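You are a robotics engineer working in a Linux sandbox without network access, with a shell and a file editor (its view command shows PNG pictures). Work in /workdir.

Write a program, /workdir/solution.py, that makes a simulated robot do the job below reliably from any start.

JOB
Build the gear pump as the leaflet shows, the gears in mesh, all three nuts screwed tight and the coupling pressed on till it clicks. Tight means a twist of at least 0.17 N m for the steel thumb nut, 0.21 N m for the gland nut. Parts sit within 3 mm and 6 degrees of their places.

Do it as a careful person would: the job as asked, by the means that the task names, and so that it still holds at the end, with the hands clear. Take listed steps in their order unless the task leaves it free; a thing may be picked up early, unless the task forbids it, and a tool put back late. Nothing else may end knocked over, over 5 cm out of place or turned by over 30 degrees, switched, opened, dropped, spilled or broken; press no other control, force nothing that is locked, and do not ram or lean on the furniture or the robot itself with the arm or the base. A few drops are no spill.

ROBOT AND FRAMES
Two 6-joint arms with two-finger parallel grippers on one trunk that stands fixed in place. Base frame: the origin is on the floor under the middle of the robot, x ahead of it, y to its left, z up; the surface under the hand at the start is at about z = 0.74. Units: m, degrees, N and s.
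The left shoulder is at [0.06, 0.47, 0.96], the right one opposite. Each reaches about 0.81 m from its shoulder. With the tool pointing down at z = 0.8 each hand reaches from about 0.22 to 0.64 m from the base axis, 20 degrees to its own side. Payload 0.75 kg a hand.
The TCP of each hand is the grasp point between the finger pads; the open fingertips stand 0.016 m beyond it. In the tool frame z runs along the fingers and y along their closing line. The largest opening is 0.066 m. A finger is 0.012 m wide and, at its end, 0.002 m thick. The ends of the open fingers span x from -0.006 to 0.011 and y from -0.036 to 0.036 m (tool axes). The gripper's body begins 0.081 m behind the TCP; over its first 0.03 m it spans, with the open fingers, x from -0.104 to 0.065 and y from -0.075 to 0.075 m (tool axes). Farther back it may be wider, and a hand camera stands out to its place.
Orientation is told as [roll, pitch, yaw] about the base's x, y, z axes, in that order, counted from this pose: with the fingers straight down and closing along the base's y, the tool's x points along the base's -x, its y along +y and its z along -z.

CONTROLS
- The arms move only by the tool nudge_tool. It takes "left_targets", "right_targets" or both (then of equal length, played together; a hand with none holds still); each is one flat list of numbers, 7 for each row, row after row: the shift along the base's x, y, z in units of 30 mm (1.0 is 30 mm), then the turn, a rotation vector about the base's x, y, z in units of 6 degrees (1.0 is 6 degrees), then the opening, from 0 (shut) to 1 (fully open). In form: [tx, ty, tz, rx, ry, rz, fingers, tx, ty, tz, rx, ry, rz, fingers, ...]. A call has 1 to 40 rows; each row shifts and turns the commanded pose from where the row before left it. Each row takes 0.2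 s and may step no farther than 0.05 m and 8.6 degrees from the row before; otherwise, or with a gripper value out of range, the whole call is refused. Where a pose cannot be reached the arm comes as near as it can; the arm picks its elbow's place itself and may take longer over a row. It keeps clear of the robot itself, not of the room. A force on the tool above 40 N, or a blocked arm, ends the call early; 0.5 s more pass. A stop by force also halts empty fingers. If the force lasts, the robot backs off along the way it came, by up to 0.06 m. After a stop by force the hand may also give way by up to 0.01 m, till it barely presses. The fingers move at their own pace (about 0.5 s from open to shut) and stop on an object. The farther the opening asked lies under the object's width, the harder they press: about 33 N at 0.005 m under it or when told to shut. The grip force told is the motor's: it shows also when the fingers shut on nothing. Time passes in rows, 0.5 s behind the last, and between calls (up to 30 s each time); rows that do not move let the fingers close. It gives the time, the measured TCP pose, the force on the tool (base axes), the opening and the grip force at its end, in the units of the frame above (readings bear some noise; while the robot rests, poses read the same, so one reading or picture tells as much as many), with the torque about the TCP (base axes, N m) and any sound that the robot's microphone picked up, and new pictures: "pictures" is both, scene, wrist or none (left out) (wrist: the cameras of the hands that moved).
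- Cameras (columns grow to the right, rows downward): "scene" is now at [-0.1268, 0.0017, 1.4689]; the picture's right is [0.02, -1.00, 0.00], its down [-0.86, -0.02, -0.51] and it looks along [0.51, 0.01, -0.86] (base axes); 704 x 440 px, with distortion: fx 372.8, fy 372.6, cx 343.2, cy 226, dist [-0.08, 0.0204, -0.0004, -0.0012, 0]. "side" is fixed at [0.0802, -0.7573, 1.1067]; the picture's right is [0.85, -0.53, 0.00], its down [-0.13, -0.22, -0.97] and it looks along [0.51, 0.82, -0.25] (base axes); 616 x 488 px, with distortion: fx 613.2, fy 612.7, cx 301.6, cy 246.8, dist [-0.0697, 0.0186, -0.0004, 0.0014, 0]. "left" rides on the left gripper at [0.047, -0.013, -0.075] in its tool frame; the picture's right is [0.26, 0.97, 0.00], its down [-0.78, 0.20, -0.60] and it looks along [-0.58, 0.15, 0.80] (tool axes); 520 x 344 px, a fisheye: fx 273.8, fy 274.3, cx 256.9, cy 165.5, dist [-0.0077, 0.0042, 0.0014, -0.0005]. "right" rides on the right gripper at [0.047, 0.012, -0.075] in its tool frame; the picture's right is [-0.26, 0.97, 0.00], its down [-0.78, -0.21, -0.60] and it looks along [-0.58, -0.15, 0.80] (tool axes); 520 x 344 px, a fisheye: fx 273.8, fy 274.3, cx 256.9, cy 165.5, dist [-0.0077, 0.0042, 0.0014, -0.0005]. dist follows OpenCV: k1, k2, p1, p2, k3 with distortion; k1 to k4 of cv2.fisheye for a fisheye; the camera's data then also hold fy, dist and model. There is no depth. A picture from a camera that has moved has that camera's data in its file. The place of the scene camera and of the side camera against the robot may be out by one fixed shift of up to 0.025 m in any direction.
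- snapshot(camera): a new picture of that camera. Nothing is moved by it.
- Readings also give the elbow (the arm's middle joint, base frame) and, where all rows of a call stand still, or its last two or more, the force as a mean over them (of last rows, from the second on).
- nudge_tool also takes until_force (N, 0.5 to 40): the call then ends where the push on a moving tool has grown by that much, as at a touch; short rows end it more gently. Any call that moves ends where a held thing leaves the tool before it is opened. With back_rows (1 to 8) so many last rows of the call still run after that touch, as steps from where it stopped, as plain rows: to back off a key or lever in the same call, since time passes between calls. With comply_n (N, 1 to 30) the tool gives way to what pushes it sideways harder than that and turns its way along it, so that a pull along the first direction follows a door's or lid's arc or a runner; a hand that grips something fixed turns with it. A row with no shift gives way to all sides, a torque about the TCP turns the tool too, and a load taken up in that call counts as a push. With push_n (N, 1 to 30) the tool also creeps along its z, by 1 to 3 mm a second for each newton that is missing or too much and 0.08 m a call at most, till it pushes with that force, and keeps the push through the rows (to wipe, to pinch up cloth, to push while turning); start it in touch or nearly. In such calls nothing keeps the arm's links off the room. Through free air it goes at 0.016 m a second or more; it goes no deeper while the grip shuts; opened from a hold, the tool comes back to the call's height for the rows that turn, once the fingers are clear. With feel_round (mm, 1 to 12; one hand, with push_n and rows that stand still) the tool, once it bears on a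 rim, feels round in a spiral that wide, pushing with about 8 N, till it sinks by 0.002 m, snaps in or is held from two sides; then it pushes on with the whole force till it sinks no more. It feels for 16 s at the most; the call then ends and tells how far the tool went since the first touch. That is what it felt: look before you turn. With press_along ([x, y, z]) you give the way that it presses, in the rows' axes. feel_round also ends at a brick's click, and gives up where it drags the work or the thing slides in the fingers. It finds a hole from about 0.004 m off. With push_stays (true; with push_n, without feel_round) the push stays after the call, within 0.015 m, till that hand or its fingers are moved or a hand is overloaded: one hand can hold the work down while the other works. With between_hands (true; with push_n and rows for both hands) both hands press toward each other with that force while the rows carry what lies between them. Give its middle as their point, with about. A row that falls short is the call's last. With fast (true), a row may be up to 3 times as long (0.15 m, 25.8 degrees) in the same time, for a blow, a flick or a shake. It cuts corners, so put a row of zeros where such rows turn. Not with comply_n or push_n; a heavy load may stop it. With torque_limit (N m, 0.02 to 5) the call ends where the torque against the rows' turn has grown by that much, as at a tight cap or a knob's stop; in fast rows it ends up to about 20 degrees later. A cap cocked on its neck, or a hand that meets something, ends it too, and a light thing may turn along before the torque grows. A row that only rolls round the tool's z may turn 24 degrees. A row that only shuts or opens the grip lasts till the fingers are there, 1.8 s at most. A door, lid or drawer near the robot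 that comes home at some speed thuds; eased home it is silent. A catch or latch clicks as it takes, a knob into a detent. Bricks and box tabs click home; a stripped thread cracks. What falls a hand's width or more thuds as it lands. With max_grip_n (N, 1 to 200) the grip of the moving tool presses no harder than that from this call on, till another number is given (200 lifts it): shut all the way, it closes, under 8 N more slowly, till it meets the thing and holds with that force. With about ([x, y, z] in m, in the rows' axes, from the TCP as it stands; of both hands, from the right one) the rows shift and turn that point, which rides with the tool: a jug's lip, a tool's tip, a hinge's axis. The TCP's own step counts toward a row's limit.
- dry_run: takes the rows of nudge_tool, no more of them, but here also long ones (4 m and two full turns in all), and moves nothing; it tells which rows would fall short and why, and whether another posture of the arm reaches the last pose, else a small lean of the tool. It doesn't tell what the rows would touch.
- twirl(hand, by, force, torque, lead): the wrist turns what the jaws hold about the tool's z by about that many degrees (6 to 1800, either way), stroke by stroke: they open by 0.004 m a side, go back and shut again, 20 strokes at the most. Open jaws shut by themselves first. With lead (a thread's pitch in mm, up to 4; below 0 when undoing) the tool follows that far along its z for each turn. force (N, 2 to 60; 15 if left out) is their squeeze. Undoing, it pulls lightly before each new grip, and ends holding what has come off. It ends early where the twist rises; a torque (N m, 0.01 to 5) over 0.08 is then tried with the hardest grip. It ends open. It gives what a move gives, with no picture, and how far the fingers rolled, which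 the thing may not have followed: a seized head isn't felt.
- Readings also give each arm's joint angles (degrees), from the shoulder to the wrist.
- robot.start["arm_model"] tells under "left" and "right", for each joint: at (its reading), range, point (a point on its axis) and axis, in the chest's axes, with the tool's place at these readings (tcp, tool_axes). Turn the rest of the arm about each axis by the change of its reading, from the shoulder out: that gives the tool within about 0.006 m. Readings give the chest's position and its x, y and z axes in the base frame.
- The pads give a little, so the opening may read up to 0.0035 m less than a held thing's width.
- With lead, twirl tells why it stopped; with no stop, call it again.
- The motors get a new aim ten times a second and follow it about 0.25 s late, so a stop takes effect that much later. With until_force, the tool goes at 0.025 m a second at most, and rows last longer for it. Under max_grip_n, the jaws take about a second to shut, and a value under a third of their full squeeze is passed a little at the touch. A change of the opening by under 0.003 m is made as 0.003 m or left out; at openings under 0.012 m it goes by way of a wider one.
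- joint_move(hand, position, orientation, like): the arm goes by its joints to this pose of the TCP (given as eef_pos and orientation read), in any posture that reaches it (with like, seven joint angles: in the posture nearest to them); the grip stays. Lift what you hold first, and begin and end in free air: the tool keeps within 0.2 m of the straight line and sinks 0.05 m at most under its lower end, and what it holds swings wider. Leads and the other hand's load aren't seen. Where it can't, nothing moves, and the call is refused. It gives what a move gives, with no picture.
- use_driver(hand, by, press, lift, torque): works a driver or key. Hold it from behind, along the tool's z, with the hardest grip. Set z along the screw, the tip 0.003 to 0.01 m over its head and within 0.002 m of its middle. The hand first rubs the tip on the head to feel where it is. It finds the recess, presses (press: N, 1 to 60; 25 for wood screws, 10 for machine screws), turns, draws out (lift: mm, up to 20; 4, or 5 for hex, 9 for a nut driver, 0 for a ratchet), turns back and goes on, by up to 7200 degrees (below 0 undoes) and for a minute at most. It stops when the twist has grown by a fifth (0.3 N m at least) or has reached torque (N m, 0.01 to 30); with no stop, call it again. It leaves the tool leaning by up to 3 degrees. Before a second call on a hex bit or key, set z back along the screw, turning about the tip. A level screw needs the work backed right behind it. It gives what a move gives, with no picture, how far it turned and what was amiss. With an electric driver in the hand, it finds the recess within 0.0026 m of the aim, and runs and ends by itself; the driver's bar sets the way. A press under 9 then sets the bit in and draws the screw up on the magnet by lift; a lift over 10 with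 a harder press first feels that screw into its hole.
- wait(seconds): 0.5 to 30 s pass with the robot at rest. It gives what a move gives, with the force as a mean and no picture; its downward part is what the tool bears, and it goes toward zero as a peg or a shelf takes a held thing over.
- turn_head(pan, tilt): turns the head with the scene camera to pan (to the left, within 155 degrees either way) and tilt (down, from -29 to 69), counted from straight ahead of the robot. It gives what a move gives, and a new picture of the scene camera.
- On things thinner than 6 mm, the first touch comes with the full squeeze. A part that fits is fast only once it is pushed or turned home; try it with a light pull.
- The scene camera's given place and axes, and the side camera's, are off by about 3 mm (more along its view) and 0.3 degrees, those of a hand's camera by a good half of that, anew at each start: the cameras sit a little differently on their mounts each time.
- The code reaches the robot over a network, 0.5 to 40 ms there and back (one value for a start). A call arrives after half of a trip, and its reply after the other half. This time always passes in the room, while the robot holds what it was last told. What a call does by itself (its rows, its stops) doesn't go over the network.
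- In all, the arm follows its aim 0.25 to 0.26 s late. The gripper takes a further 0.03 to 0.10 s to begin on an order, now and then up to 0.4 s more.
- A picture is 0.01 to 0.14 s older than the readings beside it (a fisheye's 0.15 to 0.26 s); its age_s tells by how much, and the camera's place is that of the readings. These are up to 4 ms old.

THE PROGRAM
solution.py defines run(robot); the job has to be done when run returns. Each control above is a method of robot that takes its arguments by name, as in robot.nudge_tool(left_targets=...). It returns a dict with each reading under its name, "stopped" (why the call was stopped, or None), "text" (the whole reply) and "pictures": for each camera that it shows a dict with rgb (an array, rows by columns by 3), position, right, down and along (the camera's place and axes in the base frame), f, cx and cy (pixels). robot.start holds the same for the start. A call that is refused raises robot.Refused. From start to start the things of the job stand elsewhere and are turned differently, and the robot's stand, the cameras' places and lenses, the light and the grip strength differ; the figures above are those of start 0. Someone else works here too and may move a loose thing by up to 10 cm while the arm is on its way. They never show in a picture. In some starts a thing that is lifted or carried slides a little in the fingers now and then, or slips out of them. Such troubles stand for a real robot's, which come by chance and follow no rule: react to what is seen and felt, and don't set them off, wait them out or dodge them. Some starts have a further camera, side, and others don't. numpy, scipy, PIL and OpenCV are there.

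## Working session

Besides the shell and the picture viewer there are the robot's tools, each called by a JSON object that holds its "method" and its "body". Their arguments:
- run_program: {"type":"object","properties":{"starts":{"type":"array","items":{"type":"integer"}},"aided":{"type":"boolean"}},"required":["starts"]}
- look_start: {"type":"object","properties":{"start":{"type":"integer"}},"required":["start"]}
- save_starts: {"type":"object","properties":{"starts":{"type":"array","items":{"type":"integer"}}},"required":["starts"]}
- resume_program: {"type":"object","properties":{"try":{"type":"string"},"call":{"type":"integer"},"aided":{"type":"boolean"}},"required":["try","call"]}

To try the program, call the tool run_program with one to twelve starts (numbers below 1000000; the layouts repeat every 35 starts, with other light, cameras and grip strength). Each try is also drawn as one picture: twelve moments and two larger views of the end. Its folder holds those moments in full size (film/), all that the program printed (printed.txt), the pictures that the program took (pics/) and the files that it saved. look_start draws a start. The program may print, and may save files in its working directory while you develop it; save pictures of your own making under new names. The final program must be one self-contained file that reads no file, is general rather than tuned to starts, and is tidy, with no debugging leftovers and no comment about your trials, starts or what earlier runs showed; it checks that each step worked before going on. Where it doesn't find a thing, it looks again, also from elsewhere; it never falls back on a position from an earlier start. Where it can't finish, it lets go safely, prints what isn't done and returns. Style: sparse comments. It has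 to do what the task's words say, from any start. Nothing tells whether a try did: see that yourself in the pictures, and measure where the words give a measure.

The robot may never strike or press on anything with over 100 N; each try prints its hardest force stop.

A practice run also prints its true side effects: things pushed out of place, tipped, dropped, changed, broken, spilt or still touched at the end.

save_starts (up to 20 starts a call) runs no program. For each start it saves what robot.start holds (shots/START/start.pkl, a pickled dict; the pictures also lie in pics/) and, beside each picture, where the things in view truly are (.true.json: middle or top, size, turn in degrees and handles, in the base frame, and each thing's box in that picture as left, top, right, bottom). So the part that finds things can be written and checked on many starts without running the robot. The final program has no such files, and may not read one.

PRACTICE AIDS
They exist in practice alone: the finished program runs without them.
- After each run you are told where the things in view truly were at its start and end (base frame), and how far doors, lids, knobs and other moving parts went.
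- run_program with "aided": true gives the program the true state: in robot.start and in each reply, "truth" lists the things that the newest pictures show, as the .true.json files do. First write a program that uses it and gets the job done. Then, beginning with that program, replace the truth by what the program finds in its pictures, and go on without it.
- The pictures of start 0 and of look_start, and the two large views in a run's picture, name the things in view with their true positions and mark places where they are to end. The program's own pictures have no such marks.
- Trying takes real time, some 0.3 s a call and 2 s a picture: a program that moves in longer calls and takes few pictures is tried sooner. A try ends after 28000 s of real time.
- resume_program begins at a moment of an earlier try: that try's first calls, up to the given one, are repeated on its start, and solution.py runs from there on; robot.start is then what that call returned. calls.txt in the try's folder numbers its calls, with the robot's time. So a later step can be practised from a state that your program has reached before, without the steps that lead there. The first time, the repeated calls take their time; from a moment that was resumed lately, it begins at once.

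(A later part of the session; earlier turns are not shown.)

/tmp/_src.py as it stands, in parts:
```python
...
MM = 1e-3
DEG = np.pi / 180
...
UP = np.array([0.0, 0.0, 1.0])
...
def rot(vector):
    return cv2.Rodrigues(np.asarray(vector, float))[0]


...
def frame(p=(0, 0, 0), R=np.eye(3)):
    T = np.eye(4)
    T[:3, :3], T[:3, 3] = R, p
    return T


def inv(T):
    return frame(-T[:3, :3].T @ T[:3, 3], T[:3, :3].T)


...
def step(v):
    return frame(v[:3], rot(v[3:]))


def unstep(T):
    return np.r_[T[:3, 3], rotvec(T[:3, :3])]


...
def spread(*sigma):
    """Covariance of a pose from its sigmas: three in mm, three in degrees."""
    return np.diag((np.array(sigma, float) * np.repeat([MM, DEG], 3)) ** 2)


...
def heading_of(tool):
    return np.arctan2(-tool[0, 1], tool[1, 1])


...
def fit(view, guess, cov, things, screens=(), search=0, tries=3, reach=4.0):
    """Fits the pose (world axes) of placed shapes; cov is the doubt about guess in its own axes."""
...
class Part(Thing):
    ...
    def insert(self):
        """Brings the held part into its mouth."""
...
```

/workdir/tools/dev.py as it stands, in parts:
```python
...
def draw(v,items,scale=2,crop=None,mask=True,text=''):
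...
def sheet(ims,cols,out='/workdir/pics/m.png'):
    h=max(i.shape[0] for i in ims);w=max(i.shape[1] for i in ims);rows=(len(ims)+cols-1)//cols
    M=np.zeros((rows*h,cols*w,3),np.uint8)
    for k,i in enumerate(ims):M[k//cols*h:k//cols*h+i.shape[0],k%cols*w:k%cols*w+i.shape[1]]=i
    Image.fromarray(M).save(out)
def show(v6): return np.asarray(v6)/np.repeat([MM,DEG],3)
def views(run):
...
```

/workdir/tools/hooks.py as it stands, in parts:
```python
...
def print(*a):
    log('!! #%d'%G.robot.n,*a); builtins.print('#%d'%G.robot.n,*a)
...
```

```bash
cd /workdir; cat tools/dev.py tools/hooks.py tools/sub.py; ls runs | tail -20
```

```text
import sys,pickle,glob,json,os
sys.path.insert(0,'/workdir/tools')
def load_src(pattern='[a-y]_*.py'):
    g={}
    code=''.join(open(f).read() for f in sorted(glob.glob('/workdir/src/'+pattern)))
    open('/tmp/_src.py','w').write(code)
    exec(compile(code,'/tmp/_src.py','exec'),g);return g
globals().update({k:v for k,v in load_src().items() if not k.startswith('__')})
from PIL import Image
np.set_printoptions(precision=2,suppress=True,linewidth=200)
def bright(v): return (255*(v.rgb/max(120,np.percentile(v.rgb,98))).clip(0,1)**.7).astype(np.uint8)
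def draw(v,items,scale=2,crop=None,mask=True,text=''):
    im=bright(v)
    if mask: im[v.free==0]=(im[v.free==0]*[.8,.8,1]).astype(np.uint8)
    x0,y0,x1,y1=crop or (0,0,im.shape[1],im.shape[0])
    im=cv2.resize(im[y0:y1,x0:x1],None,fx=scale,fy=scale,interpolation=cv2.INTER_CUBIC)
    for it in items:
        pose,things=it[:2];screens=it[2] if len(it)>2 else ()
        T=inv(v.pose)@pose;o=Outline(v,T,things,[(s,inv(pose)@p) for s,p in screens])
        if not len(o):continue
        off,q=o.match(v,1.5)
        for u,a,b in zip(o.uv,off,q):
            c=(0,255,0) if abs(a)<.8 and b>.4 else (255,0,0)
            p=((u-[x0,y0])+.5)*scale-.5
            cv2.circle(im,(int(p[0]*16),int(p[1]*16)),int(8*max(1,scale*.5)),c,-1,cv2.LINE_AA,4)
    cv2.putText(im,text,(3,14),0,.5,(255,255,0),1,cv2.LINE_AA)
    return im
def sheet(ims,cols,out='/workdir/pics/m.png'):
    h=max(i.shape[0] for i in ims);w=max(i.shape[1] for i in ims);rows=(len(ims)+cols-1)//cols
    M=np.zeros((rows*h,cols*w,3),np.uint8)
    for k,i in enumerate(ims):M[k//cols*h:k//cols*h+i.shape[0],k%cols*w:k%cols*w+i.shape[1]]=i
    Image.fromarray(M).save(out)
def show(v6): return np.asarray(v6)/np.repeat([MM,DEG],3)
def views(run):
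    ims={}
    for f in glob.glob(f'/workdir/runs/{run}/pics/*.png'):
        rgb=np.array(Image.open(f).convert('RGB'));ims[int(rgb.sum(dtype=float))]=f
    out=[];fh=open(f'/workdir/runs/{run}/views.pkl','rb')
    while True:
        try:m=pickle.load(fh)
        except EOFError:break
        f=ims.get(m['sum'])
        if f is None:continue
        def make(f=f,m=m):
            p=json.load(open(f[:-4]+'.json'));p['rgb']=np.array(Image.open(f).convert('RGB'));v=View(p);v.pose=m['pose']
            if 'lens' in m:
                for hull in finger_hulls(m['width']):v.cover(apply(inv(m['lens']),hull))
            return v
        m['view']=make;m['file']=f;out.append(m)
    return out
def stream(f):
    out=[];fh=open(f,'rb')
    while True:
        try:out.append(pickle.load(fh))
        except EOFError:return out


# ======== dev hooks (never part of the final file)
import pickle, os, sys, io, builtins, traceback
np.set_printoptions(precision=2, suppress=True, linewidth=220)
def show(v6): return (np.asarray(v6) / np.repeat([MM, DEG], 3)).round(1)
class G: robot=None; job=None; fits=[]; npic=0; pics=True; stop=None; last={}
def log(*a):
    with open('log.txt','a') as f: builtins.print(*a,file=f)
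def print(*a):
    log('!! #%d'%G.robot.n,*a); builtins.print('#%d'%G.robot.n,*a)
class Logged:
    def __init__(s, robot):
        s.r = robot; s.start = robot.start; s.Refused = robot.Refused; s.n = 0; s.last = robot.start
    def __getattr__(s, name):
        f = getattr(s.r, name)
        def call(**k):
            try: r = f(**k)
            except s.Refused as e:
                log('   #',s.n,name,'REFUSED',e); raise
            s.n += 1; s.last = r
            extra = [l for l in r['text'].split('\n') if not l.startswith(('left_', 'right_', 'chest', 'head pan', 'time:', 'left joints', 'right joints', 'truth', 'stops so far'))]
            if r.get('stopped') or (extra and name not in ('snapshot', 'turn_head')): log('   #', s.n, name, '|', ' / '.join(extra)[:300])
            if r.get('pictures') and r.get('truth') is not None: pickle.dump((s.n,r['truth']),open('truth.pkl','ab'))
            return r
        return call
def bright(v): return (255*(v.rgb/max(120,np.percentile(v.rgb,98))).clip(0,1)**.7).astype(np.uint8)
def draw(v,items,scale=2,text=''):
    im=bright(v); im[v.free==0]=(im[v.free==0]*[.8,.8,1]).astype(np.uint8)
    im=cv2.resize(im,None,fx=scale,fy=scale,interpolation=cv2.INTER_CUBIC)
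    for pose,things,screens in items:
        o=Outline(v,inv(v.pose)@pose,things,[(s,inv(pose)@p) for s,p in screens])
        if not len(o):continue
        off,q=o.match(v,1.5)
        for u,a,b in zip(o.uv,off,q):
            p=(u+.5)*scale-.5
            cv2.circle(im,(int(p[0]*16),int(p[1]*16)),12,(0,255,0) if abs(a)<.8 and b>.4 else (255,0,0),-1,cv2.LINE_AA,4)
    cv2.putText(im,text,(3,14),0,.5,(255,255,0),1,cv2.LINE_AA)
    return im
SHAPES={k:v for k,v in globals().items() if isinstance(v,Shape)}
def shape_name(s): return next((k for k,v in SHAPES.items() if v is s),'?')
_fit=fit
def fit(view,guess,cov,things,screens=(),*a,**k):
    f=_fit(view,guess,cov,things,screens,*a,**k); G.fits.append((view,view.pose.copy(),guess,things,screens,f)); del G.fits[:-40]; return f
def shown(tag,pick=None,extra=''):
    if not G.fits: return log('   ',tag,extra)
    view,vp,guess,things,screens,f=pick or max(G.fits,key=lambda r:r[5].count*r[5].support)
    G.npic+=1; os.makedirs('dbg',exist_ok=True); now,view.pose=view.pose,vp; A=getattr(view,'arm',None)
    cv2.imwrite('dbg/%03d.jpg'%G.npic,draw(view,[(f.pose,things,screens)],text='%d #%d %s %.2f'%(G.npic,G.robot.n,tag,f.support))[...,::-1],[1,85]); view.pose=now
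    pickle.dump(dict(n=G.npic,call=G.robot.n,name=tag,sum=int(view.rgb.sum(dtype=float)),pose=vp,guess=guess,found=f.pose,support=f.support,count=f.count,
       things=[(shape_name(s),p) for s,p in things],screens=[(shape_name(s),p) for s,p in screens],**(A or {})),open('views.pkl','ab'))
    log('    fit #%d'%G.robot.n,tag,show(unstep(inv(G.fits[0][2])@f.pose)),'%.2f %d pic %d'%(f.support,f.count,G.npic),extra)
TRUE={'bush':'carbon bush','cover':'pump cover','thumb nut':'steel thumb nut','seal':'shaft seal','coupling':'shaft coupling'}
def tru(part):
    if not hasattr(part,'name') or G.robot.last.get('truth') is None: return ''
    T=[t for t in G.robot.last['truth'] if t['name']==TRUE.get(part.name,part.name)]
    if not T: return 'TRUE unseen'
    W=frame([.575,.03,.74])@inv(part.bench.jig.pose); P=W@(part.where() if part.where() is not None else part.seat)
    t=min(T,key=lambda t:np.linalg.norm(np.array(t['centre'])-P[:3,3])); mid=apply(P,[0,0,part.shape.cloud[:,2].max()/2])
    return 'TRUE at %s foot %.0f tilt %s yaw %s | mine-true %s'%(((np.array(t['centre'])-[.575,.03,0])[:2]/MM).round(0),(t['foot_top_z'][0]-.74)/MM,t['tilt'],t['yaw'],((mid-t['centre'])/MM).round(1))
def after(cls,name):
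    def deco(g):
        f=cls.__dict__[name]
        def w(s,*a,**k):
            G.fits=[]; r=f(s,*a,**k); g(s,r,*a,**k); return r
        setattr(cls,name,w)
    return deco
@after(Arm,'look')
def _(s,v): v.arm=dict(lens=s.lens,width=s.width,tool=s.pose,q=s.q,side=s.side)
@after(Bench,'see_jig')
def _(s,r,arm,view): shown('jig',G.fits[-1],'ok' if r else 'NO')
@after(Bench,'spot')
def _(s,r,view,thing,*a,**k): shown('spot '+thing.name,None,('ok ' if r else 'NO ')+tru(thing))
@after(Part,'review')
def _(s,r,view):
    n,f=G.fits[0],max(G.fits[1:],key=lambda r:r[5].count*r[5].support)
    mv=(f[5].pose-n[2])[:3,3]/MM
    shown('held '+s.name,f if f[5].support>n[5].support+.08+.035*(np.linalg.norm(mv[:2])+max(0,mv[2])) else n,'near %.2f far %.2f lean %.1f '%(n[5].support,f[5].support,tilt_of(inv(s.held)@frame(R=DOWN))/DEG)+tru(s))
@after(Part,'height')
def _(s,r,*a): shown('height '+s.name,max(G.fits,key=lambda r:r[5].support*r[5].count/(r[5].count+10)),'-> %s '%(r if r is None else round(r,1))+tru(s))
@after(Bush,'height')
def _(s,r,view,*a):
    if not G.fits: G.fits=[(view,view.pose,s.seat,[(BUSH,HERE)],(),Fit(s.seat))]; shown('shade',None,'-> %s '%r+tru(s))
@after(Bench,'find_fixtures')
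def _(s,r): shown('fixtures',None,'jig %s rack %s shift %s'%(show(unstep(s.jig.pose)),show(unstep(s.rack.pose)),s.eye_shift/MM))
@after(Bench,'survey')
def _(s,r,sight,parts):
    for p in parts: log('    survey #%d'%G.robot.n,p.name,None if p.pose is None else show(unstep(p.pose))[[0,1,5]],tru(p))
@after(Job,'see_rack')
def _(s,r): log('    rack',show(unstep(inv(s.bench.jig.pose)@s.bench.rack.pose)),'teeth',[round(wrap(yaw_of(p.pose),36*DEG)/DEG,1) for p in s.todo if isinstance(p,Gear)])
@after(Arm,'shut')
def _(s,r,span): pass
G.mouth=None
def before(cls,name):
    def deco(g):
        f=cls.__dict__[name]
        def w(s,*a,**k): g(s,*a,**k); return f(s,*a,**k)
        setattr(cls,name,w)
    return deco
@after(Mouth,'__init__')
def _(s,r,*a,**k): G.mouth=s
@before(Part,'take')
def _(s,arm,heading,lean,*a,**k): log('  take #%d'%G.robot.n,s.name,arm.side,'heading %.0f lean %.0f'%(heading/DEG,lean/DEG),'put',s.heading and round(s.heading/DEG),show(unstep(s.pose))[[0,1,5]])
def shutlog(s):
    A=s.carrier; log('  shut #%d'%G.robot.n,((A.pose[:3,3]-s.grasp(s.pose,heading_of(A.pose),tilt_of(A.pose@frame(R=DOWN)))[:3,3])/MM).round(1),'w %.1f'%(A.width/MM),A.reply[A.side+'_grasp_force'])
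before(Part,'note_grip')(shutlog); before(Plate,'note_grip')(shutlog)
for _n in('relay','put_down','insert','release','set_aside'):
    before(Part,_n)(lambda s,*a,_n=_n,**k:log('  %s #%d'%(_n,G.robot.n),s.name))
@before(Plate,'drag')
def _(s,arm): log('  drag #%d'%G.robot.n,s.name,show(unstep(s.where()))[[0,1,5]])
@after(Nut,'sweep')
def _(s,r,lean): log('  sweep',round(lean/DEG),np.array(r)/DEG)
@after(Bench,'refresh')
def _(s,r): pass
_drive=Arm.drive
def drive(s,aims,still=0,**o):
    try: _drive(s,aims,still,**o)
    finally:
        m,h=s.band(s.q); f=sys._getframe(1); names=[]
        while f and len(names)<9: names.append(f.f_code.co_name); f=f.f_back
        by=[n for n in names if n not in('w','track','follow','drive','<lambda>','press')]
        pickle.dump(dict(n=G.robot.n,side=s.side,t=s.reply['time'],aim=s.aim,q=s.q,m=m,h=h,F=s.force,M=s.reply[s.side+'_moment'],pose=s.pose,rows=len(aims),w=s.width,stop=s.reply['stopped'],by='/'.join(by[:2]),weight=s.weight),open('drive.pkl','ab'))
        M=G.mouth
        if len(aims) and M is not None and M.part.held is not None and M.arm is s and M.miss()[2]<35 and np.abs(M.miss()[:2]).max()<20:
            log('      #%d %-14s'%(G.robot.n,'/'.join(by[:2])),M.miss().round(1),(rotvec(M.part.where()[:3,:3]@M.place[:3,:3].T)@M.axes.T/DEG).round(1),'F',s.force.round(0))
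        elif len(aims) and by[0] in('finish','stroke') and s.span:
            p=G.job.todo[0]; log('      #%d stroke t%.0f'%(G.robot.n,s.reply['time']),((apply(s.pose,TIP)-p.seat[:3,3])/MM).round(1),'h %.1f'%(heading_of(s.pose)/DEG),'F',s.force.round(0),'M',s.reply[s.side+'_moment'],'w %.1f'%(s.width/MM))
Arm.drive=drive
def persistent(o):
    if isinstance(o,Logged): return 'robot'
    if isinstance(o,Shape): return 'S'+shape_name(o)
    if isinstance(o,type) and globals().get(o.__name__) is o and o.__name__ not in('Rotation',): return 'C'+o.__name__
    if isinstance(o,dict) and 'stopped' in o and 'text' in o or o is G.robot.start: return 'reply'
class Saver(pickle.Pickler):
    def persistent_id(s,o): return persistent(o)
    def reducer_override(s,o):
        if persistent(type(o)): return blank,(type(o),),o.__dict__
        return NotImplemented
import copyreg
blank=copyreg.__newobj__
class Loader(pickle.Unpickler):
    def persistent_load(s,k): return G.robot if k=='robot' else G.robot.start if k=='reply' else globals()[k[1:]]
def save_state(name):
    os.makedirs('states',exist_ok=True)
    with open('states/%04d_%s.pkl'%(G.robot.n,name.replace(' ','_')),'wb') as f: Saver(f,4).dump((G.robot.n,G.npic,G.job))
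class Enough(Exception): pass
@before(Part,'mount')
def _(s):
    log('STEP',s.name,'#%d t%.0f'%(G.robot.n,G.robot.last['time'])); G.mouth=None
    if G.job.todo[0] is s: save_state(s.name)
    if G.stop==s.name: raise Trouble('dev stop')
_init=Job.__init__
def init(s,robot):
    G.job=s
    if 'BLOB' not in globals(): return _init(s,robot)
    import base64,zlib
    jobs=[Loader(io.BytesIO(zlib.decompress(base64.b64decode(b)))).load() for b in BLOB]
    robot.n,G.npic,job=min(jobs,key=lambda j:sum(np.abs(a.q/DEG-np.delete(robot.start[a.side+'_joint angles'],2)).sum() for a in(j[2].bench.left,j[2].bench.right)))
    s.__dict__.update(job.__dict__)
    for a in(s.bench.left,s.bench.right): a.note(robot.start); a.lost=True
Job.__init__=init
_run=run
def run(robot):
    G.robot=Logged(robot)
    try: _run(G.robot)
    except Exception: log(traceback.format_exc()); raise
    log('END #%d t%.0f'%(G.robot.n,G.robot.last['time']))
def sub(f,a,b,n=1):
    f='/workdir/'+f;s=open(f).read();assert a in s,(f,a);assert n!=1 or s.count(a)==1,(f,a,s.count(a));open(f,'w').write(s.replace(a,b))
051_start5
051_start9
052_start10
052_start15
052_start19
052_start2
052_start24
052_start6
053_start110
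053_start111
053_start112
053_start113
053_start114
053_start115
053_start116
053_start117
053_start118
053_start119
053_start120
053_start121
```

```bash
cd /workdir; cat src/a_geom.py src/b_vision.py | head -360; grep -n "STEP drive" -A75 runs/053_start119/log.txt | cut -c1-170 | head -120
```

```text
"""Builds the gear pump with two soft arms, steering each hand by its own camera."""
import contextlib
import functools
import itertools
import re

import cv2
import numpy as np
from scipy import ndimage
from scipy.spatial import ConvexHull, cKDTree
from scipy.spatial.transform import Rotation

MM = 1e-3
DEG = np.pi / 180
DOWN = np.diag([-1.0, 1.0, -1.0])
UP = np.array([0.0, 0.0, 1.0])
TABLE = 0.74


# ---------------------------------------------------------------- geometry

def rot(vector):
    return cv2.Rodrigues(np.asarray(vector, float))[0]


def rotvec(matrix):
    return Rotation.from_matrix(matrix).as_rotvec()


def frame(p=(0, 0, 0), R=np.eye(3)):
    T = np.eye(4)
    T[:3, :3], T[:3, 3] = R, p
    return T


def inv(T):
    return frame(-T[:3, :3].T @ T[:3, 3], T[:3, :3].T)


def apply(T, points):
    return np.asarray(points) @ T[:3, :3].T + T[:3, 3]


def step(v):
    return frame(v[:3], rot(v[3:]))


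def unstep(T):
    return np.r_[T[:3, 3], rotvec(T[:3, :3])]


def adjoint(T):
    """Carries a small step in frame T over to T's parent frame."""
    R = T[:3, :3]
    return np.block([[R, np.cross(T[:3, 3], R.T).T], [np.zeros((3, 3)), R]])


def upright(p, yaw=0.0):
    return frame(p, rot(UP * yaw))


def shifted(T, d):
    return frame(T[:3, 3] + d, T[:3, :3])


def yaw_of(T):
    return np.arctan2(T[1, 0] - T[0, 1], T[0, 0] + T[1, 1])


def tilt_of(T):
    return np.arccos(np.clip(T[2, 2], -1, 1))


def fallen(T):
    return tilt_of(T) > 30 * DEG


def inverted(T):
    return tilt_of(T) > 150 * DEG


def wrap(angle, period=2 * np.pi):
    return (angle + period / 2) % period - period / 2


def unit(v):
    return v / (np.linalg.norm(v, axis=-1, keepdims=True) + 1e-12)


def spread(*sigma):
    """Covariance of a pose from its sigmas: three in mm, three in degrees."""
    return np.diag((np.array(sigma, float) * np.repeat([MM, DEG], 3)) ** 2)


def turned(T, point, vector):
    return frame(point, rot(vector)) @ frame(-point) @ T


def heading_of(tool):
    return np.arctan2(-tool[0, 1], tool[1, 1])


def bearing(d):
    return np.arctan2(d[1], d[0])


def azimuth_of(T):
    """Where a lying part's axis points; for any other, its turn about the upright."""
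    return bearing(T[:3, 2]) if fallen(T) and not inverted(T) else heading_of(T)


def leaning(p, heading, lean):
    """Tool pose with level jaws, its fingers leaning from straight down toward heading."""
    return frame(p, rot(UP * heading) @ rot([0, -lean, 0]) @ DOWN)


# ---------------------------------------------------------------- pictures

class View:
    """One picture with its lens model."""

    def __init__(self, picture):
        self.rgb = np.asarray(picture["rgb"], np.float32)
        self.focal = np.array([picture["f"], picture.get("fy", picture["f"])])
        self.centre = np.array([picture["cx"], picture["cy"]])
        self.dist = np.r_[np.asarray(picture.get("dist", []), float), np.zeros(5)]
        self.fisheye = picture.get("model") == "fisheye"
        u, _, v = np.linalg.svd(np.array([picture[k] for k in ("right", "down", "along")], float).T)
        self.pose = frame(picture["position"], u @ v)
        self.free = np.zeros(self.rgb.shape[:2], np.uint8)
        self.free[3:-3, 3:-3] = 1
        soft = np.sqrt(cv2.GaussianBlur(self.rgb, (0, 0), 0.7) + 8)
        soft *= 10 / np.percentile(soft, 75, axis=(0, 1))
        self.dx = cv2.Scharr(soft.astype(np.float32), -1, 1, 0) / 32
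        self.dy = cv2.Scharr(soft.astype(np.float32), -1, 0, 1) / 32
        self.noise = float(np.median(np.abs(self.dx))) * 1.5 + 0.005

    def project(self, X):
        d = self.dist
        if self.fisheye:
            r = np.hypot(X[..., 0], X[..., 1]) + 1e-12
            a = np.arctan2(r, X[..., 2])
            xy = X[..., :2] * (a * np.polyval([*d[3::-1], 1], a * a) / r)[..., None]
        else:
            xy = X[..., :2] / np.maximum(X[..., 2:], 1e-3)
            xy = xy + self._radial(xy)
        return xy * self.focal + self.centre

    def _radial(self, xy):
        d, x, y = self.dist, xy[..., 0], xy[..., 1]
        r2 = np.minimum(x * x + y * y, 3.0)
        k = r2 * (d[0] + r2 * (d[1] + r2 * d[4]))
        return np.stack([x * k + 2 * d[2] * x * y + d[3] * (r2 + 2 * x * x),
                         y * k + 2 * d[3] * x * y + d[2] * (r2 + 2 * y * y)], -1)

    def pixels(self, points):
        return self.project(apply(inv(self.pose), points))

    def sample(self, image, uv, mode=cv2.INTER_LINEAR):
        uv = np.asarray(uv, np.float32)
        flat = uv.reshape(-1, uv.shape[-2], 2) if uv.ndim > 2 else uv[None]
        out = cv2.remap(image, flat[..., 0], flat[..., 1], mode)
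        return out.reshape(uv.shape[:-1] + image.shape[2:])

    def is_free(self, uv):
        return self.sample(self.free, uv, cv2.INTER_NEAREST) > 0

    def cover(self, X, margin=3):
        """Marks the picture of the convex hull of X (camera axes) as hidden."""
        i, j = np.triu_indices(len(X), 1)
        t = np.linspace(0, 1, 7)[:, None, None]
        X = (X[i] * t + X[j] * (1 - t)).reshape(-1, 3)
        hull = cv2.convexHull(np.round(self.project(X[X[:, 2] > 0])).astype(np.int32))
        cv2.fillConvexPoly(self.free, hull, 0)
        cv2.polylines(self.free, [hull], True, 0, 2 * margin)

    def contrast(self, uv, normal, sign):
        """Edge strength across normal; sign says whether the far side is brighter (0: either)."""
        g = (self.sample(self.dx, uv, cv2.INTER_CUBIC) * normal[..., :1]
             + self.sample(self.dy, uv, cv2.INTER_CUBIC) * normal[..., 1:])
        return np.where(g.sum(-1) * sign < 0, 0, np.linalg.norm(g, axis=-1)) * self.is_free(uv)


# ---------------------------------------------------------------- shapes and their fit

def circle(x, y, r, n=40):
    a = np.arange(n) * 2 * np.pi / n
    return np.stack([x + r * np.cos(a), y + r * np.sin(a)], 1)


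class Shape:
    """Edges and convex blocks of a thing, given in mm; outlines run anticlockwise."""

    def __init__(self):
        self.edges = np.zeros((0, 8))
        self.blocks = []
        self.cloud = np.zeros((0, 3))

    def line(self, points, sign=0, weight=1.0, closed=True, gap=1.0):
        points = np.asarray(points, float)
        if closed:
            points = np.vstack([points, points[:1]])
        along = np.r_[0, np.cumsum(np.linalg.norm(np.diff(points, axis=0), axis=1))]
        n = max(3, int(along[-1] / gap))
        s = (np.arange(n) + 0.5) * along[-1] / n
        k = np.searchsorted(along, s) - 1
        tangent = unit(points[k + 1] - points[k])
        at = points[k] + tangent * (s - along[k])[:, None]
        self.edges = np.vstack([self.edges, np.c_[at * MM, tangent, np.full(n, sign), np.full(n, weight)]])
        return self

    def rim(self, outline, z, sign=0, weight=1.0):
        return self.line(np.c_[outline, np.full(len(outline), z)], sign, weight)

    def block(self, outline, z0, z1, top=1.0, foot=1.0, side=1.0):
        for z, weight in ((z1, top), (z0, foot)):
            if weight:
                self.rim(outline, z, weight=weight)
        outline = outline * MM
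        run = np.roll(outline, -1, 0) - outline
        normal = unit(np.c_[run[:, 1], -run[:, 0]])
        planes = np.vstack([np.c_[normal, np.zeros(len(run)), (normal * outline).sum(1)],
                            [0, 0, 1, z1 * MM], [0, 0, -1, -z0 * MM]])
        self.blocks.append((outline, planes, z0 * MM, z1 * MM, side))
        grid = np.mgrid[tuple(slice(a, b, 4 * MM) for a, b in zip(outline.min(0), outline.max(0)))].reshape(2, -1).T
        top = grid[(grid @ normal.T < planes[:-2, 3]).all(1)]
        lengths = np.linalg.norm(run, axis=1)
        wall = np.vstack([p + np.outer(np.arange(0, 1, min(1, 3 * MM / n)), d) for p, d, n in zip(outline, run, lengths)])
        wall = wall[::max(1, int(2 * MM * len(wall) / lengths.sum()))]
        self.cloud = np.vstack([self.cloud, np.c_[top, np.full(len(top), z1 * MM)]]
                               + [np.c_[wall, np.full(len(wall), z * MM)] for z in np.arange(z1, z0, -4.0)])
        return self

    def outline_from(self, eye):
        """All edges, with the blocks' upright silhouettes as they are seen from eye."""
        rows = [self.edges]
        for outline, planes, z0, z1, side in self.blocks:
            facing = planes[:-2, :3] @ eye > planes[:-2, 3]
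            for k in np.nonzero(facing != np.roll(facing, 1))[0] if side else ():
                z = np.arange(z0 + MM, z1 - 0.9 * MM, MM)
                rows.append(np.array([[*outline[k], h, 0, 0, 1, 0, side] for h in z]).reshape(-1, 8))
        return np.vstack(rows)

    def hides(self, eye, points):
        hidden = np.zeros(len(points), bool)
        for _, planes, *_ in self.blocks:
            start = planes[:, :3] @ eye - planes[:, 3] + 0.15 * MM
            rate = (points - eye) @ planes[:, :3].T
            t = -start / np.where(np.abs(rate) < 1e-12, 1e-12, rate)
            enter = np.where(rate < 0, t, 0).max(1)
            hidden |= enter < np.minimum(np.where(rate >= 0, t, 1).min(1), 1)
        return hidden


class Outline:
    """The visible edge points of some placed shapes, in the frame that is being fitted."""

    def __init__(self, view, T, things, screens=(), spacing=2.5):
        eye = inv(T)[:3, 3]
        rows = []
        for shape, place in things:
            e = shape.outline_from(apply(inv(place), eye))
            rows.append(np.c_[apply(place, e[:, :3]), e[:, 3:6] @ place[:3, :3].T, e[:, 6:]])
        e = np.vstack(rows)
        X = apply(T, e[:, :3])
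        uv = view.project(X)
        run = view.project(apply(T, e[:, :3] + e[:, 3:6] * MM)) - uv
        length = np.linalg.norm(run, axis=1)
        keep = view.is_free(uv) & (X[:, 2] > 0.01)
        keep &= np.diff(np.floor(np.cumsum(np.minimum(length / spacing, 1))), prepend=0) > 0
        for shape, place in [*things, *screens]:
            k = np.nonzero(keep)[0]
            keep[k] = ~shape.hides(apply(inv(place), eye), apply(inv(place), e[k, :3]))
        self.points, self.sign, self.weight = e[keep, :3], e[keep, 6], e[keep, 7]
        self.uv, self.tangent = uv[keep], unit(run[keep])
        self.normal = np.c_[-self.tangent[:, 1], self.tangent[:, 0]]

    def __len__(self):
        return len(self.points)

    def slopes(self, view, T):
        """Picture motion of each point for a small step of the frame."""
        moved = [view.project(apply(T @ step(d), self.points)) for d in np.eye(6) * 1e-5]
        return (np.stack(moved, -1) - self.uv[..., None]) / 1e-5

    def match(self, view, reach):
        """Offset along the normal to the likeliest edge within reach pixels, and its quality."""
        s = np.arange(-reach - 1, reach + 1.01, 0.5)
        uv = self.uv[:, None] + s[:, None] * self.normal[:, None]
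        g = np.mean([view.contrast(uv + t * self.tangent[:, None], self.normal[:, None], self.sign[:, None])
                     for t in (-1.0, 0.0, 1.0)], 0)
        a, b, c = g[:, :-2], g[:, 1:-1], g[:, 2:]
        quality = b * b / (b * b + (5 * view.noise) ** 2) * ((b > a) & (b >= c) & (np.minimum(a, c) > 0))
        k = (quality * b ** 0.3 * np.exp(-(s[1:-1] / reach) ** 2)).argmax(1)
        i = np.arange(len(k))
        a, b, c = a[i, k], b[i, k], c[i, k]
        return s[1:-1][k] + 0.25 * (a - c) / np.minimum(a - 2 * b + c, -1e-9), quality[i, k]

    def shifts(self, view, reach, count):
        """The picture shifts at which the outline lies best on edges."""
        s = np.arange(-reach, reach + 0.1, 1.0)
        grid = np.stack(np.meshgrid(s, s), -1).reshape(-1, 2)
        k = np.unique(np.linspace(0, len(self) - 1, 250).astype(int))
        g = view.contrast(self.uv[k, None] + grid, self.normal[k, None], self.sign[k, None])
        score = (self.weight[k] @ (g / (g + 8 * view.noise))).reshape(len(s), len(s))
        score = cv2.GaussianBlur(score, (0, 0), 0.8)
        peaks = np.nonzero((score == ndimage.maximum_filter(score, 5)).ravel())[0]
        return grid[peaks[np.argsort(-score.ravel()[peaks])[:count]]]


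class Fit:
    """A fitted pose; info is what the picture tells of it, support the share of edges found."""

    def __init__(self, pose, info=np.zeros((6, 6)), support=0.0, count=0.0, strain=0.0):
        self.pose, self.info, self.support, self.count, self.strain = pose, info, support, count, strain
        self.merit = count * support


def fit(view, guess, cov, things, screens=(), search=0, tries=3, reach=4.0):
    """Fits the pose (world axes) of placed shapes; cov is the doubt about guess in its own axes."""
    T0 = inv(view.pose) @ guess
    prior = np.linalg.inv(cov + np.eye(6) * 1e-12)

    def outline(T):
        back = inv(view.pose @ T)
        return Outline(view, T, things, [(shape, back @ place) for shape, place in screens])

    def settle(T):
        for r in (reach, reach, (reach + 2) / 2, 2.0, 1.5, 1.5):
            o = outline(T)
            if len(o) < 8:
                return Fit(guess)
            offset, quality = o.match(view, r)
            J = np.einsum("ni,nij->nj", o.normal, o.slopes(view, T))
            off, d = unstep(inv(T0) @ T), np.zeros(6)
            for width in (r, r / 2, r / 3, r / 3):
                w = o.weight * quality / (1 + ((offset - J @ d) / width) ** 2) ** 2
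                info = (J.T * w) @ J / 0.8 ** 2
                d = np.linalg.solve(info + prior, (J.T * w) @ offset / 0.8 ** 2 - prior @ off)
            T = T @ step(d)
        found = (o.weight * quality) @ (np.abs(offset - J @ d) < 0.8)
        return Fit(view.pose @ T, info, found / o.weight.sum(), found, (off + d) @ prior @ (off + d))

    starts = [T0]
    o = outline(T0)
    if search and len(o) >= 8:
        J = o.slopes(view, T0).reshape(-1, 6)
        gain = np.linalg.solve(J.T @ J * 10 / len(o) + prior, J.T * 10 / len(o))
        starts += [T0 @ step(gain @ np.tile(s, len(o))) for s in o.shifts(view, search, tries)]
    return max((settle(T) for T in starts), key=lambda f: f.merit - 0.5 * f.strain)

187:STEP drive gear #254 t372
188-  take #254 drive gear left heading 60 lean 38 put -20 [574.2 356.7   9.7]
189-    fit #259 spot drive gear [ 1.1 -0.5 -0.1 -0.   0.   0.6] 0.53 64 pic 88 ok 
190-    fit #262 spot drive gear [ 0.2  0.5 -0.7 -0.1 -0.1  0.2] 0.57 105 pic 89 ok 
191-    fit #264 spot drive gear [ 0.2  0.8  0.2 -0.1  0.   0.4] 0.66 143 pic 90 ok 
192-  shut #265 [-0.8 -1.3 -1.4] w 7.0 33.5
193-    fit #268 held drive gear [-0.2 -0.1 -0.2  0.5 -0.4 -0.3] 0.12 19 pic 91 near 0.12 far 0.23 lean 37.9 
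194-  insert #268 drive gear
195-      #272 line/hover     [-3.5 -1.4 27.4] [-0.   3.9 -0.3] F [ 1. -1.  3.]
196-    fit #273 jig [-0.1 -0.3 -0.3 -0.1  0.3  0.2] 0.57 158 pic 92 ok
197-    fit #273 held drive gear [-0.   0.   0.1  0.1  0.2 -0.1] 0.16 25 pic 93 near 0.16 far 0.27 lean 37.9 
198-      #274 line/insert    [-2.9 -1.2 19. ] [ 0.   3.8 -0.4] F [ 1. -1.  3.]
199-      #275 line/hover     [-0.7 -1.6 18.5] [-0.2  3.1 -0.1] F [ 1. -2.  8.]
200-    fit #276 jig [ 0.1 -0.1  0.   0.   0.3  0.2] 0.59 176 pic 94 ok
201-    fit #276 held drive gear [ -0.4  -0.  -10.8  -8.2   8.   -0.5] 0.29 50 pic 95 near 0.13 far 0.29 lean 37.9 
202-      #277 line/rake      [ 2.9 -2.1 17.6] [-0.8  2.2 -0.2] F [-1.  1. 10.]
203-      #278 rake/insert    [ 5.2 -1.7 16.6] [-1.   1.6  0. ] F [ 1. -2. 12.]
204-      #279 line/rise      [ 5.3 -1.6 17. ] [-1.1  1.6  0.1] F [-3.  2. -2.]
205-      #280 line/insert    [-3.1  0.5 18.2] [-0.1  3.8  0. ] F [ 3. -2. -6.]
206-      #281 line/hover     [-0.9 -0.8 17.6] [-0.   3.  -0.5] F [-0. -1.  8.]
207-    fit #282 jig [-0.5  0.4 -0.3 -0.3 -0.  -0.1] 0.60 183 pic 96 ok
208-    fit #282 held drive gear [-0.1 -0.1 -0.2 -1.7  1.4 -0.5] 0.12 20 pic 97 near 0.12 far 0.24 lean 37.9 
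209-      #283 line/rake      [ 0.9 -1.5 17.6] [-0.3  2.7 -0.5] F [-8.  8. 10.]
210-      #284 rake/insert    [ 3.4 -1.6 16.7] [-0.4  2.1 -0.4] F [ 2. -2. 13.]
211-      #285 line/rise      [ 3.3 -1.5 17. ] [-0.3  2.  -0.7] F [ 4. -5. -2.]
212-      #286 line/insert    [-3.7 -0.  19.8] [-0.4  3.8 -0. ] F [ 7. -6. -6.]
213-      #287 line/hover     [-2.8 -0.8 17.7] [-0.1  3.4 -0.4] F [-8.  7.  9.]
214-    fit #288 jig [-0.8  0.1 -0.1 -0.3  0.1 -0.1] 0.60 191 pic 98 ok
215-    fit #288 held drive gear [-0.1 -0.1 -0.1 -1.1  0.6  0.4] 0.11 18 pic 99 near 0.11 far 0.22 lean 37.9 
216-      #289 line/rake      [ 1.5 -1.5 16.8] [-0.1  2.3 -0.7] F [ 6. -6. 12.]
217-      #290 rake/insert    [ 3.9 -1.4 16.1] [-0.3  1.8 -0.7] F [-3.  4. 14.]
218-      #291 line/rise      [ 3.7 -1.5 17.1] [-0.2  1.9 -0.8] F [ 1. -2. -0.]
219-      #292 line/insert    [-3.2  0.2 18.8] [0.1 3.9 0.2] F [ 4. -2. -8.]
220-      #293 line/hover     [-1.2 -1.2 17.4] [-0.1  3.2 -0.2] F [ 2. -2.  9.]
221-    fit #294 jig [-0.3  0.   0.  -0.2  0.1 -0.1] 0.60 189 pic 100 ok
222-    fit #294 held drive gear [-0.   0.  -0.  -1.2  0.6  0.3] 0.13 20 pic 101 near 0.13 far 0.22 lean 37.9 
223-      #295 line/rake      [ 0.8 -1.7 17.1] [-0.1  2.6 -0.5] F [-8.  7. 12.]
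224-      #296 rake/insert    [ 5.7 -2.3 15.1] [-0.1  1.7 -0.9] F [-3.  4. 16.]
225-      #297 line/rise      [ 6.4 -2.4 15.2] [-0.1  1.6 -0.9] F [ 4. -4.  2.]
226-      #298 line/insert    [-2.5  0.7 17. ] [-0.3  4.  -0.2] F [ 14. -13.  -5.]
227-      #299 line/hover     [-0.7 -0.1 16.2] [-0.2  3.2 -0.6] F [ 5. -5. 10.]
228-    fit #300 jig [-0.4  0.1  0.1 -0.1  0.  -0.2] 0.58 187 pic 102 ok
229-    fit #300 held drive gear [ 0.   0.   0.  -0.2 -0.2  0. ] 0.13 20 pic 103 near 0.13 far 0.23 lean 37.9 
230-      #301 line/rake      [ 1.2 -0.9 15.5] [-0.2  2.5 -1. ] F [ 1. -1. 13.]
231-      #302 rake/insert    [ 4.3 -0.9 14.4] [-0.2  1.8 -1. ] F [ 0. -0. 16.]
232-      #303 line/rise      [ 4.3 -0.9 14.7] [ 0.3  1.6 -1.3] F [ 5. -6.  4.]
233-      #304 line/insert    [-2.6  0.4 16.4] [0.2 3.8 0.1] F [ 4. -4. -6.]
234-      #305 line/hover     [-1.7 -0.4 15.6] [ 0.4  3.3 -0.1] F [ 3. -1. 11.]
235-    fit #306 jig [-0.2 -0.  -0.  -0.1 -0.  -0.2] 0.59 192 pic 104 ok
236-    fit #306 held drive gear [-0.1 -0.  -0.1  1.2 -0.7 -0.4] 0.10 15 pic 105 near 0.10 far 0.24 lean 37.9 
237-      #307 line/rake      [-0.3 -0.9 15.3] [ 0.3  3.  -0.5] F [ 1. -1. 13.]
238-      #308 rake/insert    [ 5.6 -1.6 13.5] [ 0.   2.  -0.6] F [-1.  2. 14.]
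239-      #309 line/rise      [ 5.7 -1.6 13.8] [ 0.2  1.7 -1. ] F [ 11. -10.   4.]
240-!! #309 drive gear: the drive gear doesn't go on
241-  insert #309 drive gear
242-      #313 line/hover     [-0.5 -0.9 29.1] [0.  4.1 0. ] F [ 1. -1.  2.]
243-    fit #314 jig [ 0.7  0.  -0.1 -0.2 -0.7 -0.1] 0.59 150 pic 106 ok
244-    fit #314 held drive gear [-0.2 -0.  -0.2  1.2 -0.5 -0.7] 0.17 26 pic 107 near 0.17 far 0.22 lean 37.9 
245-      #315 line/insert    [-0.3 -0.6 26.7] [-0.1  3.4  0.1] F [ 14. -12.  -1.]
246-      #316 line/hover     [-0.1 -0.3 15. ] [-0.1  3.1  0.2] F [ 5. -4.  7.]
247-    fit #317 jig [-0.1  0.  -0.  -0.1  0.  -0. ] 0.61 195 pic 108 ok
248-    fit #317 held drive gear [-0.1 -0.  -0.1  2.2 -1.1 -0.8] 0.13 20 pic 109 near 0.13 far 0.23 lean 37.9 
249-      #318 line/rake      [ 0.7 -1.  14.5] [ 0.2  2.8 -0.6] F [-7.  7. 10.]
250-      #319 rake/insert    [ 2.6 -1.1 14. ] [ 0.1  2.3 -0.5] F [ 2. -3. 14.]
251-      #320 line/rise      [ 2.3 -0.9 14.5] [ 0.3  2.1 -1. ] F [ 13. -11.   2.]
252-      #321 line/insert    [-4.5  0.  16.2] [-0.2  4.1  0.1] F [ 5. -5. -7.]
253-      #322 line/hover     [-3.7 -0.4 15.1] [ 0.2  3.6 -0.1] F [-2.  1. 10.]
254-    fit #323 jig [-0.3  0.1 -0.1 -0.1  0.  -0.1] 0.58 197 pic 110 ok
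255-    fit #323 held drive gear [-0.6 -0.2 -0.6 -3.2  3.7 -1.3] 0.17 28 pic 111 near 0.17 far 0.22 lean 37.9 
256-      #324 line/rake      [-0.6 -1.  14.7] [ 0.1  2.9 -0.4] F [-2.  1. 11.]
257-      #325 rake/insert    [ 3.2 -1.4 13.4] [ 0.   2.1 -0.7] F [-6.  6. 13.]
258-      #326 line/rise      [ 4.1 -1.4 13.5] [ 0.2  2.1 -0.7] F [10. -9.  2.]
259-      #327 line/insert    [-4.9  1.4 15.6] [ 0.1  4.3 -0. ] F [ 9. -9. -5.]
260-      #328 line/hover     [-3.   0.4 15.2] [ 0.2  3.6 -0.3] F [-5.  5. 10.]
261-    fit #329 jig [ 0.1 -0.2  0.1 -0.1 -0.1 -0.1] 0.56 190 pic 112 ok
262-    fit #329 held drive gear [-0.5 -0.2 -0.5  0.4  0.5 -0.9] 0.17 27 pic 113 near 0.17 far 0.27 lean 37.9 
```

```bash
cd /workdir; cat src/c_models.py | sed -n 1,108p; cat > /tmp/t1.py <<'E'
import sys; sys.path.insert(0,'/workdir/tools')
from dev import *
V=[m for m in views('053_start119') if m['name']=='held drive gear']
ims=[]
for m in V[:14:2]:
    v=m['view'](); guess=m['guess']; things=[(globals()[s],p) for s,p in m['things']]; screens=[(globals()[s],p) for s,p in m['screens']]
    axes=np.kron(np.eye(2), guess[:3,:3].T@rot(UP*heading_of(m['tool'])))
    res=[]
    for down in (0,4,8,12,16,20):
      for pitch in (0,-8,8):
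        cov=axes@spread(3,.3,4,1,8,1.5)@axes.T
        f=fit(v,guess@step(axes[:,4]*pitch*DEG)@frame(-UP*down*MM),cov,things,screens,22,5)
        res.append((f.support,f.count,down,pitch,f))
    res.sort(key=lambda r:-r[0]*r[1])
    print(m['n'],[(round(r[0],2),round(r[1]),r[2],r[3],show(unstep(inv(guess)@r[4].pose)).round(0).tolist()) for r in res[:3]])
    ims.append(draw(v,[(res[0][4].pose,things,screens)],scale=1,text='%d %.2f'%(m['n'],res[0][0])))
sheet(ims[:6],3)
E
python3 /tmp/t1.py
```

```text
# ---------------------------------------------------------------- the things, in mm

def rectangle(x0, x1, y0, y1):
    return np.array([[x0, y0], [x1, y0], [x1, y1], [x0, y1]], float)


def lozenge(extra=0.0):
    half, flat, end, radius = 28 + extra, 26.95, 54.0, 13 + extra
    d = np.array([half, flat - end])
    a = np.arctan2(d[1], d[0]) + np.arccos(radius / np.linalg.norm(d))
    t = np.linspace(a, np.pi - a, 14)
    side = np.vstack([[half, flat], np.c_[radius * np.cos(t), end + radius * np.sin(t)], [-half, flat]])
    return np.vstack([side, -side])


BORE, DOWEL, STUD = (0.0, 12.5), (14.0, 36.0), (0.0, 54.0)
BODY_TOP, STUD_TOP, CASE_TOP, COVER_TOP, RACK_TOP = 42.0, 80.0, 58.0, 68.0, 15.2
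HERE = np.eye(4)


def jig_shape():
    s = Shape().block(rectangle(-51.64, 51.64, -91.59, 91.59), 1.2, 10.9, top=0.6)
    s.rim(rectangle(-48.71, -37.99, 16.28, 67.36), 10.9, -1, 0.5)
    s.block(lozenge(0.14), 10.9, BODY_TOP, foot=0, side=0.3).block(rectangle(-52, 52, -8, 8), 17, 33, 0, 0, 0)
    for b in (-1, 1):
        for a in (-1, 1):
            s.rim(circle(a * 40, b * 80, 5.11), 15.3, -1, 0.5)
        s.rim(circle(0, b * BORE[1], 7.86), BODY_TOP, 1, 1.5)
        s.rim(circle(DOWEL[0], b * DOWEL[1], 3.56), BODY_TOP, 1, 1.5)
        s.block(circle(0, b * STUD[1], 3, 24), BODY_TOP, STUD_TOP - 1.4, top=0.3, foot=0, side=0.3)
    return s


def plate_shape(height):
    s = Shape().block(lozenge(), 0, height, foot=0.5, side=0.3)
    for b in (-1, 1):
        s.rim(circle(0, b * STUD[1], 3.25), height, 1, 2).rim(circle(DOWEL[0], b * DOWEL[1], 4.0), height, 1, 2)
    return s


def case_shape():
    s, a = plate_shape(16), np.linspace(-0.45, np.pi + 0.45, 30)
    for b in (-1, 1):
        s.line(np.c_[b * 15.35 * np.cos(a), b * (BORE[1] + 15.35 * np.sin(a)), np.full(30, 16)], 0, 0.7, False)
    return s


def cover_shape():
    s = plate_shape(9.8).block(circle(0, -BORE[1], 7.5), 9.8, 18.9, foot=0.2, side=0.2)
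    return s.block(circle(0, BORE[1], 11.0), 9.8, 23.2, foot=0.2, side=0.2).rim(circle(0, BORE[1], 7.85), 23.2, 1, 0.7)


def gear_shape(length):
    low, high = 12.0, 27.6
    s = Shape().block(circle(0, 0, 9.4, 10), low, high, 0, 0, 0)
    for k in range(10):
        tooth = np.array([[9.4, -1.8], [12, -1.7], [14.9, -0.3], [14.9, 0.3], [12, 1.7], [9.4, 1.8]])
        tooth = tooth @ rot(UP * (k + 0.5) * np.pi / 5)[:2, :2].T
        s.block(tooth, low, high, 0, 0, 0.7)
        for z in (low, high):
            s.line(np.c_[tooth, np.full(6, z)], 0, 0.7, False)
    s.block(circle(0, 0, 4, 24), 1, low, 0, 0.5, 0.5)
    return s.block(circle(0, 0, 4, 24), high, length - 1, 0, 0, 0.5).rim(circle(0, 0, 2.85), length, 0, 0.5)


JIG, CASE, COVER, DRIVE, IDLER = jig_shape(), case_shape(), cover_shape(), gear_shape(82), gear_shape(43.5)
RACK = Shape().block(rectangle(-20.2, 20.2, -105.5, 105.5), 0, RACK_TOP, foot=0.3, side=0.3)
BUSH = Shape().block(circle(0, 0, 7.74), 1.1, 13.6).rim(circle(0, 0, 3.95), 13.5, 1, 0.3)
SEAL = Shape().block(circle(0, 0, 7.26), 0.5, 14).rim(circle(0, 0, 4.1), 14, 1, 0.7)
PIN = Shape().block(circle(0, 0, 3.9, 24), 1, 36, 0, 0.5, 1).rim(circle(0, 0, 2.6), 37, 0, 0.5)
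NUT = Shape().block(circle(0, 0, 11), 10, 19.6, 0, 0.4, 0.3).block(circle(0, 0, 7.5), 0, 10, 0, 0.4, 0.3)
NUT.rim(circle(0, 0, 10.45), 20).rim(circle(0, 0, 3.1), 19.7, 1, 1.5).rim(circle(0, 0, 3.1)[::-1], 0, 1, 1.5)
GLAND = Shape().block(circle(0, 0, 14.9), 0, 19.5, top=0).rim(circle(0, 0, 14.54), 20).rim(circle(0, 0, 4.5), 19.6, 1)
GLAND.rim(circle(0, 0, 11.2), 0)
COUPLING = Shape().block(circle(0, 0, 12.2), 0, 24)
COUPLING.rim(circle(0, 0, 12.2), 14.47, -1, 0.5).rim(circle(0, 0, 12.2), 12.25, 1, 0.5)

FINGER_EDGES = [[(8.72, 2.28, 15.92), (16.08, 17.07, -20), 0.12, 0.9], [(-0.94, 0, 15.78), (8.57, 0.09, 15.83), 0.2, 0.8],
                [(-13.59, 3.4, -20), (-0.93, 0, 15.78), 0.0, 0.9]]
FINGER_HULLS = [np.array([[8.7, 0, 16], [8.7, 2.3, 16], [-0.9, 0, 16], [-0.9, 2.3, 16],
                          [22, 29, -48], [22, 5, -48], [-28, 7, -60], [-28, 30, -60]]),
                np.array([[x, y, z] for y in (5, 33)
                          for x, z in ((20, -43), (27, -45), (31, -52), (29, -60), (25, -72), (-24, -72), (-28, -55))])]


def finger_shape(width):
    s = Shape()
    for side in (-1, 1):
        for a, b, t0, t1 in FINGER_EDGES:
            ends = np.array([np.add(a, t * np.subtract(b, a)) for t in (t0, t1)])
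            s.line(((ends + [0, width / MM / 2, 0]) * [1, side, 1])[::side], -1, closed=False, gap=0.5)
    return s


def finger_hulls(width):
    return [(hull * MM + [0, width / 2, 0]) * [1, side, 1] for hull in FINGER_HULLS for side in (-1, 1)]


def box(xs, ys, zs):
    return np.array([[x, y, z] for x in xs for y in ys for z in zs]) * MM


HAND_HULLS = [box((-104, 65), (-75, 75), (-81, -150)), box((35, 60), (-25, 25), (-65, -90))]
HAND_CORNERS = np.vstack([box((-104, 65), (-75, 75), (-81, -111)), box((-40, 40), (-40, 40), (-150, -200))])
DECK_EDGE = np.array([0.188, 0.835])  # x and z of the upper front edge of the robot's own trunk
TIP, HEEL, PAD = np.array([[8.7, 0, 16], [-0.9, 0, 16], [3.9, 0, 10.5]]) * MM  # a finger end's corners and its middle
91 [(np.float64(0.65), 113, 20, -8, [-1.0, -1.0, -20.0, 0.0, 0.0, -5.0]), (np.float64(0.64), 114, 20, 0, [-1.0, -1.0, -20.0, 0.0, 0.0, -5.0]), (np.float64(0.64), 114, 16, -8, [-1.0, -1.0, -20.0, 0.0, 0.0, -5.0])]
95 [(np.float64(0.62), 91, 16, -8, [0.0, 1.0, -20.0, 8.0, -5.0, -4.0]), (np.float64(0.58), 96, 16, 8, [0.0, 1.0, -20.0, 6.0, -4.0, -4.0]), (np.float64(0.62), 90, 16, 0, [0.0, 0.0, -20.0, 8.0, -5.0, -4.0])]
99 [(np.float64(0.49), 86, 16, 8, [-3.0, -3.0, -18.0, -2.0, 4.0, -6.0]), (np.float64(0.49), 85, 20, 8, [-3.0, -3.0, -19.0, -1.0, 4.0, -6.0]), (np.float64(0.49), 84, 12, 0, [-3.0, -3.0, -18.0, -1.0, 4.0, -5.0])]
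103 [(np.float64(0.49), 85, 16, 0, [-3.0, -3.0, -17.0, -3.0, 5.0, -6.0]), (np.float64(0.49), 85, 20, 8, [-3.0, -3.0, -17.0, -4.0, 5.0, -6.0]), (np.float64(0.48), 85, 12, 8, [-3.0, -4.0, -17.0, -4.0, 5.0, -6.0])]
107 [(np.float64(0.53), 96, 8, 0, [-3.0, -4.0, -17.0, -6.0, 7.0, -6.0]), (np.float64(0.53), 96, 16, 0, [-3.0, -4.0, -17.0, -6.0, 7.0, -5.0]), (np.float64(0.53), 95, 8, 8, [-4.0, -4.0, -17.0, -7.0, 7.0, -6.0])]
111 [(np.float64(0.48), 87, 12, 8, [-3.0, -3.0, -16.0, -1.0, 3.0, -6.0]), (np.float64(0.47), 86, 8, 0, [-3.0, -3.0, -16.0, -1.0, 3.0, -6.0]), (np.float64(0.47), 86, 16, 8, [-3.0, -3.0, -16.0, -1.0, 3.0, -6.0])]
115 [(np.float64(0.45), 80, 12, 8, [-3.0, -3.0, -14.0, -2.0, 4.0, -6.0]), (np.float64(0.42), 74, 8, 0, [-3.0, -3.0, -14.0, -2.0, 5.0, -5.0]), (np.float64(0.41), 72, 20, 8, [-2.0, -2.0, -15.0, -3.0, 5.0, -5.0])]
```

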